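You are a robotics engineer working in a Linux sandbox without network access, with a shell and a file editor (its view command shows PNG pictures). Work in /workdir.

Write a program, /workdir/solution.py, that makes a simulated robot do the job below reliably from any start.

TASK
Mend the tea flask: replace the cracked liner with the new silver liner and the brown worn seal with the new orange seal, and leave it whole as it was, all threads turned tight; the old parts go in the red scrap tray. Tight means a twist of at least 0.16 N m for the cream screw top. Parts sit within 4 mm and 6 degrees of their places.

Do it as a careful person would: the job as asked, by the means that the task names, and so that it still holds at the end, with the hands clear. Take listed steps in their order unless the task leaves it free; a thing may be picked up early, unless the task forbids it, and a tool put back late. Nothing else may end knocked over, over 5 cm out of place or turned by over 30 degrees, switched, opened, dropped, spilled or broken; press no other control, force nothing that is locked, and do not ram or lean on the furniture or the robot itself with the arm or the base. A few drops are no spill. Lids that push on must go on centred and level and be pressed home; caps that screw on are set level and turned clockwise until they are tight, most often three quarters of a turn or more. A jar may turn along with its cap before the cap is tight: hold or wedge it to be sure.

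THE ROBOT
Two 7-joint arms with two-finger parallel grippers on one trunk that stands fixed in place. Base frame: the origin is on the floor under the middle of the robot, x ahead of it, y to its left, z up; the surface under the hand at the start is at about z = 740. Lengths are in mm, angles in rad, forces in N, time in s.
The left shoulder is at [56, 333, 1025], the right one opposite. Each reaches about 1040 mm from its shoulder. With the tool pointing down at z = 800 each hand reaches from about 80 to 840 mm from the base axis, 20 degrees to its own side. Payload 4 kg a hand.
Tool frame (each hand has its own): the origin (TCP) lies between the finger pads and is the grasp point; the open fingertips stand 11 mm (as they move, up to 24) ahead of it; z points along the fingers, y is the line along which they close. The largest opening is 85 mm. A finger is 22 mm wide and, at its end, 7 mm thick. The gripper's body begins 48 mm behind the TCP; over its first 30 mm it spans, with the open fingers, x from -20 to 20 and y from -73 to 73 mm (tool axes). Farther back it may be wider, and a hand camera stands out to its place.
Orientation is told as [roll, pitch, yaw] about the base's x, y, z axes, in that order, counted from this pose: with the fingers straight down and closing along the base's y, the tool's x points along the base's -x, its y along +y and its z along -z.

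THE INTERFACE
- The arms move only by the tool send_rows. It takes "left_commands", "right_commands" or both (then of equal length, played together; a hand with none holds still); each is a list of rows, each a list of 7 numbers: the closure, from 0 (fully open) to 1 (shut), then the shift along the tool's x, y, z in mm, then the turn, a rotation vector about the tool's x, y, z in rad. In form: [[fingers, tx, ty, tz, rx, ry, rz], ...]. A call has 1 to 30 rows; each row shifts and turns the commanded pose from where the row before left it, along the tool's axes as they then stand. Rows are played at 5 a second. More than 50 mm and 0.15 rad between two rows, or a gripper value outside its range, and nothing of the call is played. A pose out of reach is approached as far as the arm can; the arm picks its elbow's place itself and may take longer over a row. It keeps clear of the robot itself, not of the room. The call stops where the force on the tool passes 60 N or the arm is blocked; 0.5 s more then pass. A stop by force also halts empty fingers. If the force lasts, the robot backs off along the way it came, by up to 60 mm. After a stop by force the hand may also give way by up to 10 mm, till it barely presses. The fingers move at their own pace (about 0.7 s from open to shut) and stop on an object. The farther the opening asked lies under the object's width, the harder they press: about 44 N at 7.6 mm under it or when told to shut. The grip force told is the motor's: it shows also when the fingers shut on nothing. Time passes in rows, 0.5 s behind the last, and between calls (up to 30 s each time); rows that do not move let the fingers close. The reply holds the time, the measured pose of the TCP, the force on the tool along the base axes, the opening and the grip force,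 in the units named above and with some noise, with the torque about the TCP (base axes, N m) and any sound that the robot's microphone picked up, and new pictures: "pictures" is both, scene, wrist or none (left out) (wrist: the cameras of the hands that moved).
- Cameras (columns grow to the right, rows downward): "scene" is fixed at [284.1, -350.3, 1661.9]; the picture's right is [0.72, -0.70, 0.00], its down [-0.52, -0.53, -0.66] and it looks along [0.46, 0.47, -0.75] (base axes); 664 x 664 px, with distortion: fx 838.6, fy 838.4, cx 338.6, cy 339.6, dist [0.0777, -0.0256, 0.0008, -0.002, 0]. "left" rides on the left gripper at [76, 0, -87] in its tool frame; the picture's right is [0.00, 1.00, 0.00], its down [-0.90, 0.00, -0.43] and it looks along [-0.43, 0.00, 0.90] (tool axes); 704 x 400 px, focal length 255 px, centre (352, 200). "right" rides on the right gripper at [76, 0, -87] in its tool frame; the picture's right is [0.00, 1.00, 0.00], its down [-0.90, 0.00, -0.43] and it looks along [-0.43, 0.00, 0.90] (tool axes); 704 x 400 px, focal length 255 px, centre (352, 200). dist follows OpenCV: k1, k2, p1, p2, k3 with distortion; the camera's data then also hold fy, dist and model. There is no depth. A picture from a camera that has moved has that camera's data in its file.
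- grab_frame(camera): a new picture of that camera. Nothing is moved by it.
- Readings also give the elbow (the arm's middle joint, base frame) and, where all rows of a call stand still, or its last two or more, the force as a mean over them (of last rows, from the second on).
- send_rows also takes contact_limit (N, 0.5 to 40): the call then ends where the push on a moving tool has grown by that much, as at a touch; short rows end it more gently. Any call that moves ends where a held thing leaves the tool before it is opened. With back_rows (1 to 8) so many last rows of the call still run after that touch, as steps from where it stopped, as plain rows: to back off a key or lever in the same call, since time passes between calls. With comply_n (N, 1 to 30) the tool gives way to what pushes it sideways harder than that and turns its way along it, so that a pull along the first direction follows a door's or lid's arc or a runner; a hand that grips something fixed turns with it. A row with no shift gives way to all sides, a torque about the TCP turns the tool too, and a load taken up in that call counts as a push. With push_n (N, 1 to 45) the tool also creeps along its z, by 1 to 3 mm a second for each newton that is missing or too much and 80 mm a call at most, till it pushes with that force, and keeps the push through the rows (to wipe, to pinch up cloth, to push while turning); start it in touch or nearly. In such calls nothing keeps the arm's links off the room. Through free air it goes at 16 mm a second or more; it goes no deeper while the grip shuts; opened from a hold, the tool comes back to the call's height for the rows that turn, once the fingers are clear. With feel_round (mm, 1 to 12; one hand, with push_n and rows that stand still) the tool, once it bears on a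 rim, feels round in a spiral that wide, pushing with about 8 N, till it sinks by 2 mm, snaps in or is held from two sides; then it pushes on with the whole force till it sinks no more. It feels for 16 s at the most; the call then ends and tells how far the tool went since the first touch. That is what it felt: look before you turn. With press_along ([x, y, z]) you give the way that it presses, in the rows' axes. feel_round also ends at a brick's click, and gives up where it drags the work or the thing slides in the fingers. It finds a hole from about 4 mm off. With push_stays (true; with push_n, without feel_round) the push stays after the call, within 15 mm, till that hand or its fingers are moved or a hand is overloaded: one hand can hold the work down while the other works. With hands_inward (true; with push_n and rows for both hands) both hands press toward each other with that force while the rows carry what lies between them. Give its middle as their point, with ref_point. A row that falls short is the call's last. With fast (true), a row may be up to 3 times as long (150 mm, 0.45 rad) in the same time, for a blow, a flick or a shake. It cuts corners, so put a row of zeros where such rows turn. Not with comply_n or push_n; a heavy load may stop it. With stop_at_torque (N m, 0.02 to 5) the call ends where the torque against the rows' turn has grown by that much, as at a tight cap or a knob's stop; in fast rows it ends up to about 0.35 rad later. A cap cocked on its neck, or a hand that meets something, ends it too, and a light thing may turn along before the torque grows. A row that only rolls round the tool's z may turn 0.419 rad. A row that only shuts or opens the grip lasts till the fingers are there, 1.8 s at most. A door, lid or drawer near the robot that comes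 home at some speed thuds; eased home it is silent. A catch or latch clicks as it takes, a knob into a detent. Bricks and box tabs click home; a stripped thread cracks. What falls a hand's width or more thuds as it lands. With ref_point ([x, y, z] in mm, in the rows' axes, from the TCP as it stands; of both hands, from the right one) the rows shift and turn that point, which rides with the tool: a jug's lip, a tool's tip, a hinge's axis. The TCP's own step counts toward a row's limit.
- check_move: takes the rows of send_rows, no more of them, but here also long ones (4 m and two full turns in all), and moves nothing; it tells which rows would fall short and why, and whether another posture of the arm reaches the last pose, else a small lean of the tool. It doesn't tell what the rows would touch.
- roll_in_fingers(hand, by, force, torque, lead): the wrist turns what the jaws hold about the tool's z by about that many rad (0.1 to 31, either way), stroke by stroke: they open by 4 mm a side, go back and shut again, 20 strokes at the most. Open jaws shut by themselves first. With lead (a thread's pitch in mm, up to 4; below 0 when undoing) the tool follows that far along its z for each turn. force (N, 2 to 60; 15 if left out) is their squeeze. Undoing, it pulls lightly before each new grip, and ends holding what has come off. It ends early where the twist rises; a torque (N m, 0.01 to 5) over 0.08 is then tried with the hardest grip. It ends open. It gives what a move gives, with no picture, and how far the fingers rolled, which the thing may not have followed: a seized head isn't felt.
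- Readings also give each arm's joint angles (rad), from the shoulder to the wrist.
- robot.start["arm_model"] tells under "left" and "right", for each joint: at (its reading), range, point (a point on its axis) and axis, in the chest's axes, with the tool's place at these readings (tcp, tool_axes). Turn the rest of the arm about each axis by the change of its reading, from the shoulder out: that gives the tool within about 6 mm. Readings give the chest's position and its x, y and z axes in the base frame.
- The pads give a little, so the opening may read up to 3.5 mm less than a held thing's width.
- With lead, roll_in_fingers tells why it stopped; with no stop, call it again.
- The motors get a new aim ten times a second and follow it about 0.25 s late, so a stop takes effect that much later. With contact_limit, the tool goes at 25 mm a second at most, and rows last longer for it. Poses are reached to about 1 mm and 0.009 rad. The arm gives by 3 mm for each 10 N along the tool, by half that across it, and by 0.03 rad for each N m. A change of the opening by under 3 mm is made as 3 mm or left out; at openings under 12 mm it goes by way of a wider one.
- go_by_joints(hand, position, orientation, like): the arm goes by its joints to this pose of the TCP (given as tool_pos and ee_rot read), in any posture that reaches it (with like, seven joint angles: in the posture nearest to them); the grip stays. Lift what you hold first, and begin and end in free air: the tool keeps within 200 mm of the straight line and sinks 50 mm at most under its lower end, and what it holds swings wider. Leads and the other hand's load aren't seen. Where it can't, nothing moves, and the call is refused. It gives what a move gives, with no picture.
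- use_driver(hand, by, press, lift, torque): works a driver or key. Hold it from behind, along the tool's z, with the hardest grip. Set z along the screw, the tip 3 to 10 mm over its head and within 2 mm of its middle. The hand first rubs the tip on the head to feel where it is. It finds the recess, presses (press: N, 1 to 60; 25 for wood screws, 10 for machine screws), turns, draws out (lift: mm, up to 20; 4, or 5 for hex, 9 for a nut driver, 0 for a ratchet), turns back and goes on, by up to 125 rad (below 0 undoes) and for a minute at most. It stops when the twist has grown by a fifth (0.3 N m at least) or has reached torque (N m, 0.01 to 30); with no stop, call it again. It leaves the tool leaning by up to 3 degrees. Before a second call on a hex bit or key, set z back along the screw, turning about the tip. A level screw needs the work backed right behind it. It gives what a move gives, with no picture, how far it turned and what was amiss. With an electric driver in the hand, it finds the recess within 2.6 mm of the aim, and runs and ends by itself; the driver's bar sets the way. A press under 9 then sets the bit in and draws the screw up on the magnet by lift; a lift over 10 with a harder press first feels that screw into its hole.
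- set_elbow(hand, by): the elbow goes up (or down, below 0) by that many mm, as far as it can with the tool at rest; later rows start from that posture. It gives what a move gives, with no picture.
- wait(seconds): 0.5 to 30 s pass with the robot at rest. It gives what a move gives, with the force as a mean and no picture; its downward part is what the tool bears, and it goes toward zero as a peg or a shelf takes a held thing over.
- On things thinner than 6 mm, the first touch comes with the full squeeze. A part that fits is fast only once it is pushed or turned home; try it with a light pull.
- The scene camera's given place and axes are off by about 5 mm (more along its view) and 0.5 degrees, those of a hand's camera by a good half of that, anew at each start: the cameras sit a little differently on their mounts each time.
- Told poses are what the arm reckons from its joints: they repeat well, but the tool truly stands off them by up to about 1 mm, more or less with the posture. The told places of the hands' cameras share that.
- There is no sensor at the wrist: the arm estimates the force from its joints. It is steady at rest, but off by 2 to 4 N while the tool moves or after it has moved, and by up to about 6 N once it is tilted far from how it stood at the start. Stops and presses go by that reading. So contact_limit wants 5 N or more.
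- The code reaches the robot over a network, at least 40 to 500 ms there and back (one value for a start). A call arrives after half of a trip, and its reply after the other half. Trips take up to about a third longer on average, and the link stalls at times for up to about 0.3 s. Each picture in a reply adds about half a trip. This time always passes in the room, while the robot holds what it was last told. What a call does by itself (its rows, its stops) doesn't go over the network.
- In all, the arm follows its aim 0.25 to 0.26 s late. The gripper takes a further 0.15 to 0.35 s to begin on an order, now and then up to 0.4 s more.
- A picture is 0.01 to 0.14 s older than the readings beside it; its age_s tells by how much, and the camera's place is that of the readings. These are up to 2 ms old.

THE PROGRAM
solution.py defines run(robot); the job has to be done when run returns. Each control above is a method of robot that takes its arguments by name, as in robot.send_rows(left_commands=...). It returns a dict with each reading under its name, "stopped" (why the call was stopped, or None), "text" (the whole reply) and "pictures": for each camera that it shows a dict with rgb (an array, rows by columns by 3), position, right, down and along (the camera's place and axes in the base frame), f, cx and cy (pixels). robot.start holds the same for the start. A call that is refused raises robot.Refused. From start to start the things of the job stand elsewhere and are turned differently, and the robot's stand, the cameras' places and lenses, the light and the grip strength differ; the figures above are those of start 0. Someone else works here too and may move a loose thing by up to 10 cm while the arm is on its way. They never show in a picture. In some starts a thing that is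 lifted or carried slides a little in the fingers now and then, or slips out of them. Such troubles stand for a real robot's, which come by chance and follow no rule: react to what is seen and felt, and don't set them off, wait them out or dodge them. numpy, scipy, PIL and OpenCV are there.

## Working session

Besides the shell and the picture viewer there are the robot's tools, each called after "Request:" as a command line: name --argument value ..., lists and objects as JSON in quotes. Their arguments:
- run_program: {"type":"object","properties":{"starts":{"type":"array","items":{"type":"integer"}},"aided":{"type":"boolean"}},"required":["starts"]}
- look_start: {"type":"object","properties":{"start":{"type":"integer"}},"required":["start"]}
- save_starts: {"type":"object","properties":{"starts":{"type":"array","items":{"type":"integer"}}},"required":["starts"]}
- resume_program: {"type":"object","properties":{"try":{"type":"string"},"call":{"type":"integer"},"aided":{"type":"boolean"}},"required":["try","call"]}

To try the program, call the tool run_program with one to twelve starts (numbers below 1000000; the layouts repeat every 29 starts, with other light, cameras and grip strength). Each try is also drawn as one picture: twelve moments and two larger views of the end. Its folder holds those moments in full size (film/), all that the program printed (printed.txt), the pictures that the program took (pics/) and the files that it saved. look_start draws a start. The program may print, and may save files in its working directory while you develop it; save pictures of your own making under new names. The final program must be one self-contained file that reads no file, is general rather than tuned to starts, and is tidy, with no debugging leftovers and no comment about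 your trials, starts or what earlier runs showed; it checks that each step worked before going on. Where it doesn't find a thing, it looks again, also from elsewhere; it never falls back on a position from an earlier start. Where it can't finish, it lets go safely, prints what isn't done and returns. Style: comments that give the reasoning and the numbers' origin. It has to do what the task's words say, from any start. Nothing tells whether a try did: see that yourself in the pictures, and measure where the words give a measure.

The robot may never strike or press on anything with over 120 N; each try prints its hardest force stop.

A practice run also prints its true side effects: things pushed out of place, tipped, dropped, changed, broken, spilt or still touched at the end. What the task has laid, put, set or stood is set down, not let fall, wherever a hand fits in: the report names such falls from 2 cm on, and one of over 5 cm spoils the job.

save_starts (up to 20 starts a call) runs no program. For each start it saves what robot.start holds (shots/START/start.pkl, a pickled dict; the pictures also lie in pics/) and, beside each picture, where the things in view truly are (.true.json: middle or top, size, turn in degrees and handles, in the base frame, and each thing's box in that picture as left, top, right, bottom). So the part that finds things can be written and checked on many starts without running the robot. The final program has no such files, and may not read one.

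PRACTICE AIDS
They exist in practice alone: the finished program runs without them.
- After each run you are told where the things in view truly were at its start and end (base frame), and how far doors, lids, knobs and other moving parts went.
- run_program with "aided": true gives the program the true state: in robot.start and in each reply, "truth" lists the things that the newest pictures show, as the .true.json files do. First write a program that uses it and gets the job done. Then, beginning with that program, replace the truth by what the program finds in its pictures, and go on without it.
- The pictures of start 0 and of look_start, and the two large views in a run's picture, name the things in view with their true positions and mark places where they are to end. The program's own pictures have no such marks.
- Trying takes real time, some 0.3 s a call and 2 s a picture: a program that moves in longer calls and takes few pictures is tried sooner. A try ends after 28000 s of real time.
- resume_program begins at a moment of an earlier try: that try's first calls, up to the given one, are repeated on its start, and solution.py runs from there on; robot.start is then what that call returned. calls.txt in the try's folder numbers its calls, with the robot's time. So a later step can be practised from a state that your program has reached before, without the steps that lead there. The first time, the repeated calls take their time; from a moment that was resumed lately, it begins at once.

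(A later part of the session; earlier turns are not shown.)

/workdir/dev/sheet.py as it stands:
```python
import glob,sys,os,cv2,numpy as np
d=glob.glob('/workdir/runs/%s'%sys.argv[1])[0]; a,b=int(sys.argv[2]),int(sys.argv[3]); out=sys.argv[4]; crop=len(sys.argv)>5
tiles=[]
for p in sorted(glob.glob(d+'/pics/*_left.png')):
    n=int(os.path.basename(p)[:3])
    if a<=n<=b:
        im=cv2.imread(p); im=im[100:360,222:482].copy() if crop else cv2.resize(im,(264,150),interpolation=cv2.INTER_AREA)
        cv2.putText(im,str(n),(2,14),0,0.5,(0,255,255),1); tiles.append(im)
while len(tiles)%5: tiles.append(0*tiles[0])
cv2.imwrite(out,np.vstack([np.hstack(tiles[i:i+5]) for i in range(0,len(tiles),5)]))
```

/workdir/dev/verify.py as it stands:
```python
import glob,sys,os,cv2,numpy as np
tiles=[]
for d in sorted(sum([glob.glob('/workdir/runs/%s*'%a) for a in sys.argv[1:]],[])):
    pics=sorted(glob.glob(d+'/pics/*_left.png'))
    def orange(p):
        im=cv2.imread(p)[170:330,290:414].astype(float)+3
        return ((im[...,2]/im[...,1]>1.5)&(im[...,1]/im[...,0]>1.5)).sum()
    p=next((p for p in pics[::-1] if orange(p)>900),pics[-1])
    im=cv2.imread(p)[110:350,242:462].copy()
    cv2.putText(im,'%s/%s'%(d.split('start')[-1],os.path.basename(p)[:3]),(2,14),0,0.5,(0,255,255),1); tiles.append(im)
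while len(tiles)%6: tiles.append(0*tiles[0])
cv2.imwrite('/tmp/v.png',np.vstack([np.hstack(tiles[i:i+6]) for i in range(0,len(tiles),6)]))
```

View /tmp/s.png

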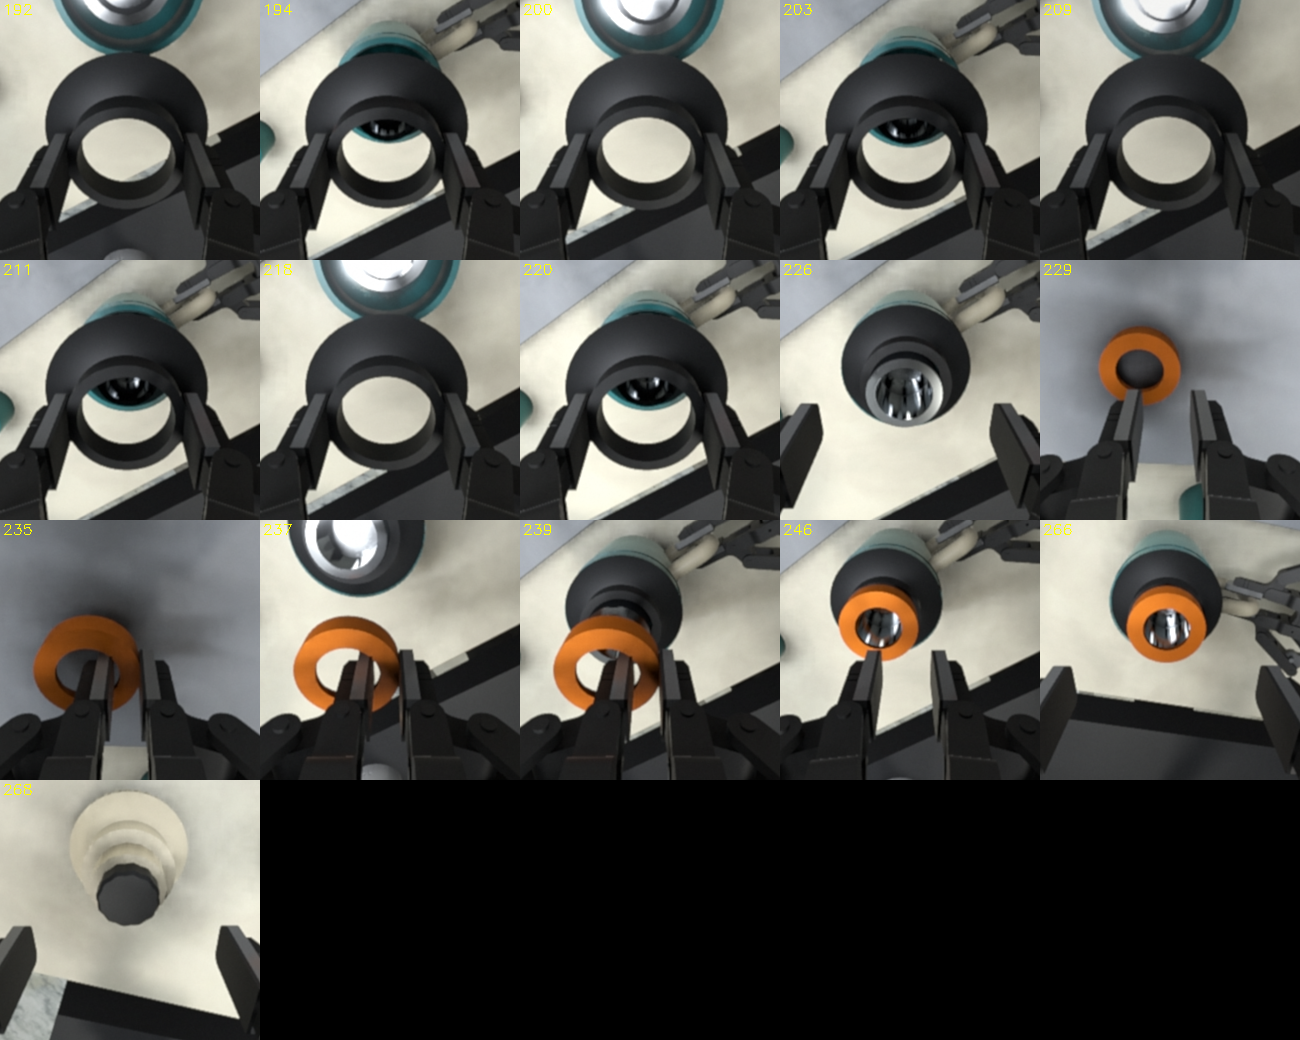

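Request:
run_program --starts '[1001,2002,3003,4004,5005,6006,7007,8008,9009,10010,11011,12012]'

```text
start 1001: the program ran to its end; ended at 546 s after 237 calls; force stops 0; side effects: none; picture: runs/051_start1001/film.png
truly, at the start (base frame, mm): teal tea flask middle [653.0, 339.0, 811.0], turned -66.0 degrees; new silver liner middle [729.0, 569.0, 829.0], turned 176.0 degrees; new orange seal middle [629.0, 548.0, 756.0], turned 34.0 degrees; teal flask cup middle [643.0, 361.0, 947.0], turned -66.0 degrees; cream screw top middle [643.0, 361.0, 903.0], turned -66.0 degrees; scrap top [609.0, -98.0, 753.0], turned -95.0 degrees; red scrap tray middle [609.0, -98.0, 764.0], turned -95.0 degrees
truly, at the end (base frame, mm): teal tea flask middle [652.0, 338.0, 811.0], turned -67.0 degrees; teal flask cup middle [643.0, 360.0, 947.0], turned -66.0 degrees; cream screw top middle [642.0, 360.0, 903.0], turned 111.0 degrees; cracked liner middle [559.0, -76.0, 833.0], turned -91.0 degrees; brown worn seal middle [636.0, -103.0, 760.0], turned -155.0 degrees; scrap top [610.0, -98.0, 753.0], turned -95.0 degrees; grey painted board middle [638.0, 206.0, 744.0], turned -95.0 degrees; flask leaflet middle [899.0, 463.0, 873.0], turned -95.0 degrees; red scrap tray middle [610.0, -98.0, 764.0], turned -95.0 degrees
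The flask is mended.

start 2002: the program ran to its end; ended at 572 s after 257 calls; force stops 0; side effects: none; picture: runs/051_start2002/film.png
truly, at the start (base frame, mm): teal tea flask middle [670.0, 5.0, 811.0], turned -95.0 degrees; new silver liner middle [642.0, 198.0, 829.0], turned 149.0 degrees; new orange seal middle [613.0, 302.0, 756.0], turned 157.0 degrees; teal flask cup middle [672.0, 29.0, 947.0], turned -95.0 degrees; cream screw top middle [672.0, 29.0, 903.0], turned -95.0 degrees; scrap top [687.0, -203.0, 753.0], turned -90.0 degrees; red scrap tray middle [687.0, -203.0, 764.0], turned -90.0 degrees
truly, at the end (base frame, mm): teal tea flask middle [671.0, 5.0, 811.0], turned -96.0 degrees; teal flask cup middle [674.0, 28.0, 947.0], turned -95.0 degrees; cream screw top middle [673.0, 29.0, 903.0], turned 84.0 degrees; cracked liner middle [631.0, -191.0, 833.0], turned -103.0 degrees; brown worn seal middle [722.0, -205.0, 760.0], turned -136.0 degrees; scrap top [688.0, -204.0, 753.0], turned -90.0 degrees; grey painted board middle [685.0, 102.0, 744.0], turned -90.0 degrees; red scrap tray middle [688.0, -204.0, 764.0], turned -90.0 degrees
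The flask is mended.

start 3003: the program ran to its end; ended at 625 s after 254 calls; force stops 0; side effects: none; picture: runs/051_start3003/film.png
truly, at the start (base frame, mm): teal tea flask middle [708.0, 126.0, 811.0], turned -96.0 degrees; new silver liner middle [640.0, 293.0, 829.0], turned 72.0 degrees; new orange seal middle [738.0, 274.0, 756.0], turned -63.0 degrees; teal flask cup middle [710.0, 150.0, 947.0], turned -96.0 degrees; cream screw top middle [710.0, 150.0, 903.0], turned -96.0 degrees; scrap top [705.0, -103.0, 753.0], turned -90.0 degrees
truly, at the end (base frame, mm): teal tea flask middle [709.0, 126.0, 811.0], turned -96.0 degrees; teal flask cup middle [713.0, 150.0, 947.0], turned -96.0 degrees; cream screw top middle [711.0, 150.0, 903.0], turned 84.0 degrees; cracked liner middle [649.0, -90.0, 833.0], turned -93.0 degrees; brown worn seal middle [742.0, -105.0, 760.0], turned -88.0 degrees; scrap top [705.0, -104.0, 753.0], turned -90.0 degrees; grey painted board middle [705.0, 202.0, 744.0], turned -90.0 degrees; red scrap tray middle [705.0, -104.0, 764.0], turned -90.0 degrees
The flask is mended.

start 4004: the program ran to its end; ended at 554 s after 238 calls; force stops 0; side effects: none; picture: runs/051_start4004/film.png
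truly, at the start (base frame, mm): teal tea flask middle [685.0, 347.0, 811.0], turned -100.0 degrees; new silver liner middle [555.0, 404.0, 829.0], turned 47.0 degrees; new orange seal middle [505.0, 618.0, 756.0], turned -29.0 degrees; teal flask cup middle [689.0, 371.0, 947.0], turned -100.0 degrees; cream screw top middle [689.0, 371.0, 903.0], turned -100.0 degrees; scrap top [634.0, -14.0, 753.0], turned -90.0 degrees; red scrap tray middle [634.0, -14.0, 764.0], turned -90.0 degrees
truly, at the end (base frame, mm): teal tea flask middle [685.0, 347.0, 811.0], turned -100.0 degrees; teal flask cup middle [689.0, 371.0, 947.0], turned -99.0 degrees; cream screw top middle [689.0, 371.0, 903.0], turned 80.0 degrees; cracked liner middle [575.0, 0.0, 833.0], turned -80.0 degrees; brown worn seal middle [666.0, -16.0, 760.0], turned -143.0 degrees; scrap top [634.0, -14.0, 753.0], turned -90.0 degrees; grey painted board middle [631.0, 291.0, 744.0], turned -90.0 degrees; flask leaflet middle [865.0, 573.0, 873.0], turned -89.0 degrees
The flask is mended.

start 5005: the program ran to its end; ended at 556 s after 239 calls; force stops 0; side effects: none; picture: runs/051_start5005/film.png
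truly, at the start (base frame, mm): teal tea flask middle [683.0, 233.0, 811.0], turned -91.0 degrees; new silver liner middle [605.0, 419.0, 829.0], turned -79.0 degrees; new orange seal middle [729.0, 422.0, 756.0], turned 25.0 degrees; teal flask cup middle [683.0, 257.0, 947.0], turned -91.0 degrees; cream screw top middle [683.0, 257.0, 903.0], turned -91.0 degrees; scrap top [646.0, -91.0, 753.0], turned -91.0 degrees; red scrap tray middle [646.0, -91.0, 764.0], turned -91.0 degrees
truly, at the end (base frame, mm): teal tea flask middle [682.0, 231.0, 811.0], turned -92.0 degrees; teal flask cup middle [681.0, 254.0, 947.0], turned -90.0 degrees; cream screw top middle [683.0, 255.0, 903.0], turned 88.0 degrees; cracked liner middle [591.0, -110.0, 833.0], turned -95.0 degrees; brown worn seal middle [657.0, -79.0, 760.0], turned -154.0 degrees; scrap top [646.0, -91.0, 753.0], turned -90.0 degrees; grey painted board middle [648.0, 214.0, 744.0], turned -91.0 degrees; flask leaflet middle [887.0, 492.0, 873.0], turned -90.0 degrees
The flask is mended.

start 6006: the program ran to its end; ended at 650 s after 272 calls; force stops 0; side effects: none; picture: runs/051_start6006/film.png
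truly, at the start (base frame, mm): teal tea flask middle [611.0, 104.0, 811.0], turned -40.0 degrees; new silver liner middle [375.0, 359.0, 777.0], turned 90.0 degrees; new orange seal middle [682.0, 299.0, 756.0], turned 4.0 degrees; teal flask cup middle [593.0, 120.0, 947.0], turned -40.0 degrees; cream screw top middle [593.0, 120.0, 903.0], turned -40.0 degrees; scrap top [616.0, -232.0, 753.0], turned -90.0 degrees; grey painted board middle [618.0, 72.0, 744.0], turned -90.0 degrees
truly, at the end (base frame, mm): teal tea flask middle [610.0, 105.0, 811.0], turned -40.0 degrees; teal flask cup middle [592.0, 120.0, 947.0], turned -40.0 degrees; cream screw top middle [592.0, 120.0, 903.0], turned 139.0 degrees; cracked liner middle [563.0, -215.0, 833.0], turned -112.0 degrees; brown worn seal middle [653.0, -237.0, 760.0], turned -104.0 degrees; scrap top [617.0, -233.0, 753.0], turned -90.0 degrees; grey painted board middle [618.0, 72.0, 744.0], turned -90.0 degrees; red scrap tray middle [617.0, -233.0, 764.0], turned -90.0 degrees; flask leaflet middle [857.0, 351.0, 873.0], turned -90.0 degrees
The flask is mended.

start 7007: the program ran to its end; ended at 561 s after 254 calls; force stops 0; side effects: none; picture: runs/051_start7007/film.png
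truly, at the start (base frame, mm): teal tea flask middle [613.0, 306.0, 811.0], turned -48.0 degrees; new silver liner middle [716.0, 576.0, 829.0], turned -6.0 degrees; new orange seal middle [604.0, 608.0, 756.0], turned -164.0 degrees; teal flask cup middle [597.0, 324.0, 947.0], turned -48.0 degrees; cream screw top middle [597.0, 324.0, 903.0], turned -48.0 degrees; scrap top [677.0, -89.0, 753.0], turned -89.0 degrees
truly, at the end (base frame, mm): teal tea flask middle [615.0, 306.0, 811.0], turned -47.0 degrees; teal flask cup middle [600.0, 324.0, 947.0], turned -48.0 degrees; cream screw top middle [598.0, 324.0, 903.0], turned 134.0 degrees; cracked liner middle [621.0, -74.0, 833.0], turned -93.0 degrees; brown worn seal middle [712.0, -89.0, 760.0], turned -89.0 degrees; scrap top [677.0, -89.0, 753.0], turned -89.0 degrees; grey painted board middle [674.0, 216.0, 744.0], turned -89.0 degrees; flask leaflet middle [907.0, 498.0, 873.0], turned -89.0 degrees
The flask is mended.

start 8008: the program ran to its end; ended at 635 s after 255 calls; force stops 0; side effects: none; picture: runs/051_start8008/film.png
truly, at the start (base frame, mm): teal tea flask middle [647.0, 18.0, 811.0], turned -42.0 degrees; new silver liner middle [647.0, 314.0, 829.0], turned -143.0 degrees; new orange seal middle [677.0, 183.0, 756.0], turned -41.0 degrees; teal flask cup middle [629.0, 34.0, 947.0], turned -42.0 degrees; cream screw top middle [629.0, 34.0, 903.0], turned -42.0 degrees; scrap top [654.0, -193.0, 753.0], turned -90.0 degrees; red scrap tray middle [654.0, -193.0, 764.0], turned -90.0 degrees
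truly, at the end (base frame, mm): teal tea flask middle [648.0, 18.0, 811.0], turned -43.0 degrees; teal flask cup middle [631.0, 35.0, 947.0], turned -39.0 degrees; cream screw top middle [630.0, 35.0, 903.0], turned 137.0 degrees; cracked liner middle [601.0, -177.0, 833.0], turned -92.0 degrees; brown worn seal middle [690.0, -194.0, 760.0], turned -113.0 degrees; scrap top [655.0, -194.0, 753.0], turned -90.0 degrees; grey painted board middle [652.0, 112.0, 744.0], turned -90.0 degrees; red scrap tray middle [655.0, -194.0, 764.0], turned -90.0 degrees
The flask is mended.

start 9009: the program ran to its end; ended at 654 s after 256 calls; force stops 0; side effects: none; picture: runs/051_start9009/film.png
truly, at the start (base frame, mm): teal tea flask middle [688.0, 123.0, 811.0], turned -109.0 degrees; new silver liner middle [689.0, 292.0, 829.0], turned 40.0 degrees; new orange seal middle [546.0, 501.0, 756.0], turned -167.0 degrees; teal flask cup middle [696.0, 146.0, 947.0], turned -109.0 degrees; cream screw top middle [696.0, 146.0, 903.0], turned -109.0 degrees; scrap top [693.0, -81.0, 753.0], turned -87.0 degrees
truly, at the end (base frame, mm): teal tea flask middle [687.0, 123.0, 811.0], turned -110.0 degrees; teal flask cup middle [696.0, 146.0, 947.0], turned -110.0 degrees; cream screw top middle [695.0, 146.0, 903.0], turned 69.0 degrees; cracked liner middle [636.0, -64.0, 833.0], turned -95.0 degrees; brown worn seal middle [727.0, -80.0, 760.0], turned -68.0 degrees; scrap top [694.0, -81.0, 753.0], turned -87.0 degrees; grey painted board middle [679.0, 224.0, 744.0], turned -87.0 degrees; red scrap tray middle [694.0, -81.0, 764.0], turned -87.0 degrees
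The flask is mended.

start 10010: the program ran to its end; ended at 565 s after 240 calls; force stops 0; side effects: none; picture: runs/051_start10010/film.png
truly, at the start (base frame, mm): teal tea flask middle [682.0, 256.0, 811.0], turned -65.0 degrees; new silver liner middle [757.0, 464.0, 829.0], turned -121.0 degrees; new orange seal middle [643.0, 478.0, 756.0], turned -73.0 degrees; teal flask cup middle [672.0, 277.0, 947.0], turned -65.0 degrees; cream screw top middle [672.0, 277.0, 903.0], turned -65.0 degrees; scrap top [691.0, 35.0, 753.0], turned -124.0 degrees
truly, at the end (base frame, mm): teal tea flask middle [683.0, 256.0, 811.0], turned -64.0 degrees; teal flask cup middle [673.0, 278.0, 947.0], turned -63.0 degrees; cream screw top middle [672.0, 277.0, 903.0], turned 115.0 degrees; cracked liner middle [635.0, 50.0, 833.0], turned -82.0 degrees; brown worn seal middle [713.0, 19.0, 760.0], turned -147.0 degrees; scrap top [692.0, 34.0, 753.0], turned -124.0 degrees; grey painted board middle [721.0, 144.0, 744.0], turned -90.0 degrees; red scrap tray middle [692.0, 34.0, 764.0], turned -124.0 degrees; flask leaflet middle [958.0, 423.0, 873.0], turned -90.0 degrees
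The flask is mended.

start 11011: the program ran to its end; ended at 550 s after 238 calls; force stops 0; side effects: none; picture: runs/051_start11011/film.png
truly, at the start (base frame, mm): teal tea flask middle [683.0, 247.0, 811.0], turned -53.0 degrees; new silver liner middle [639.0, 512.0, 829.0], turned -62.0 degrees; new orange seal middle [647.0, 383.0, 756.0], turned -100.0 degrees; teal flask cup middle [669.0, 266.0, 947.0], turned -53.0 degrees; cream screw top middle [669.0, 266.0, 903.0], turned -53.0 degrees; scrap top [655.0, -85.0, 753.0], turned -90.0 degrees
truly, at the end (base frame, mm): teal tea flask middle [684.0, 247.0, 811.0], turned -54.0 degrees; teal flask cup middle [671.0, 267.0, 947.0], turned -54.0 degrees; cream screw top middle [670.0, 267.0, 903.0], turned 125.0 degrees; cracked liner middle [601.0, -105.0, 833.0], turned -88.0 degrees; brown worn seal middle [654.0, -67.0, 760.0], turned -133.0 degrees; scrap top [656.0, -86.0, 753.0], turned -90.0 degrees; grey painted board middle [655.0, 220.0, 744.0], turned -90.0 degrees; flask leaflet middle [891.0, 500.0, 873.0], turned -90.0 degrees
The flask is mended.

start 12012: the program ran to its end; ended at 653 s after 268 calls; force stops 0; side effects: none; picture: runs/051_start12012/film.png
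truly, at the start (base frame, mm): teal tea flask middle [680.0, 158.0, 811.0], turned -49.0 degrees; new silver liner middle [712.0, 350.0, 829.0], turned 55.0 degrees; new orange seal middle [712.0, 503.0, 756.0], turned -88.0 degrees; teal flask cup middle [664.0, 177.0, 947.0], turned -49.0 degrees; cream screw top middle [664.0, 177.0, 903.0], turned -49.0 degrees; scrap top [655.0, -185.0, 753.0], turned -90.0 degrees
truly, at the end (base frame, mm): teal tea flask middle [679.0, 158.0, 811.0], turned -50.0 degrees; teal flask cup middle [663.0, 177.0, 947.0], turned -48.0 degrees; cream screw top middle [664.0, 177.0, 903.0], turned 132.0 degrees; cracked liner middle [601.0, -168.0, 833.0], turned -99.0 degrees; brown worn seal middle [693.0, -185.0, 760.0], turned 130.0 degrees; scrap top [655.0, -186.0, 753.0], turned -90.0 degrees; grey painted board middle [655.0, 120.0, 744.0], turned -90.0 degrees; flask leaflet middle [891.0, 400.0, 873.0], turned -90.0 degrees; red scrap tray middle [655.0, -186.0, 764.0], turned -90.0 degrees
Trouble: stopped in row 18 (left hand): the held thing left the tool; the commanded pose is now the measured one
The flask is mended.
```

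```bash
cd /workdir; python3 dev/verify.py 051; python3 dev/sheet.py 051_start12012 80 135 /tmp/s.png; cmp solution.py dev/final_v2.py && cmp solution.py runs/051_start12012/solution.py && echo same
```

```text
same
```

View /tmp/v.png

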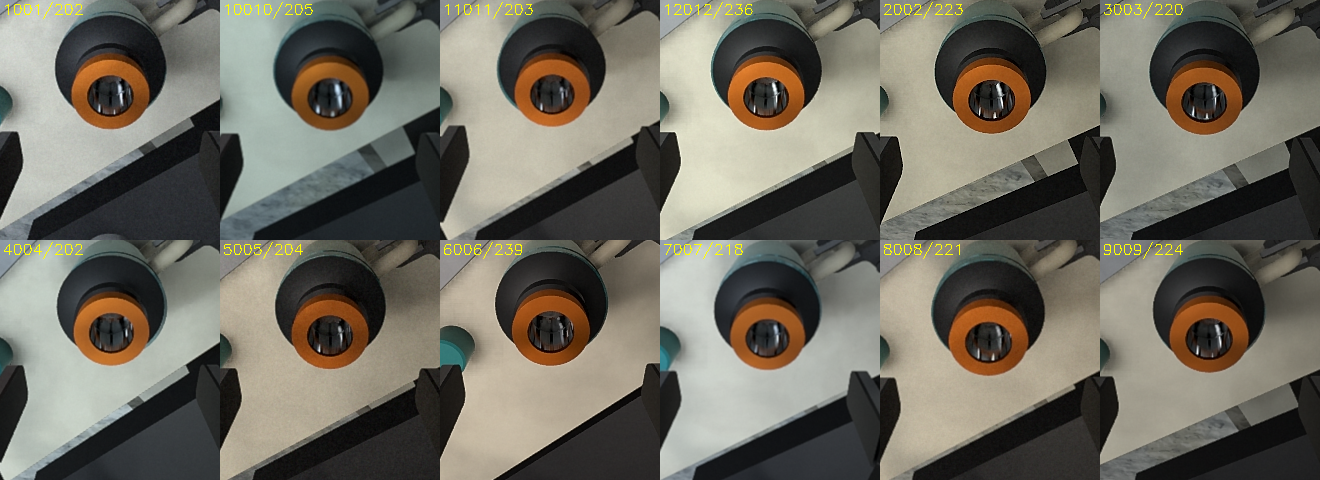

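View /tmp/s.png

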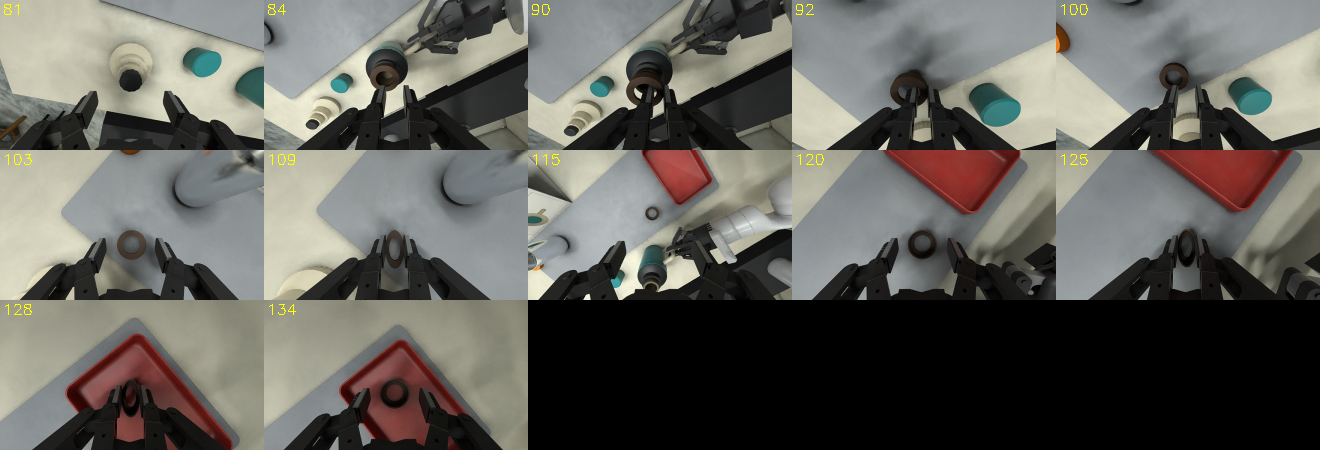

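View /workdir/runs/051_start12012/film.png

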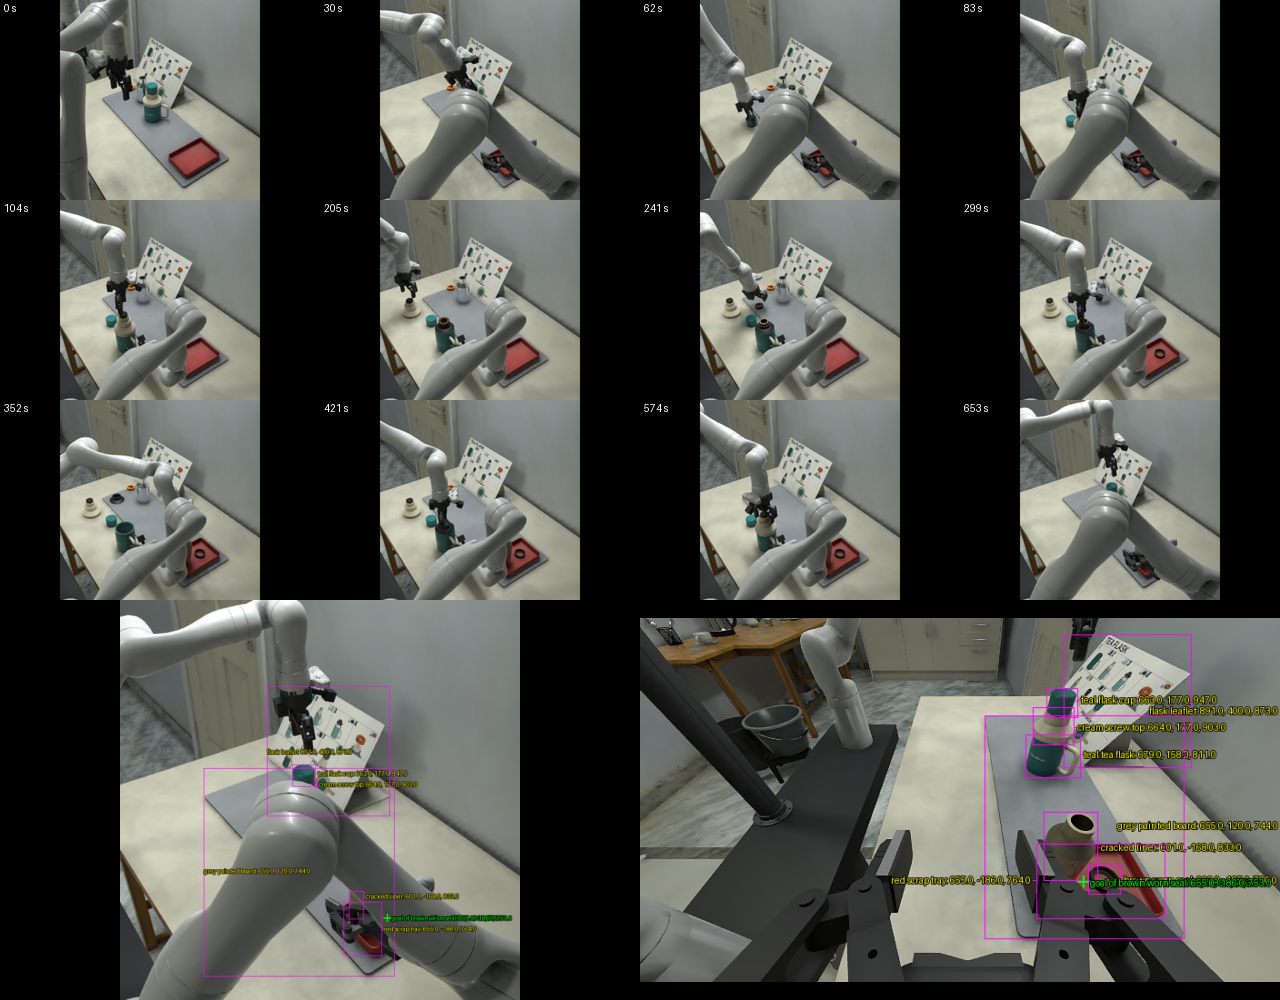

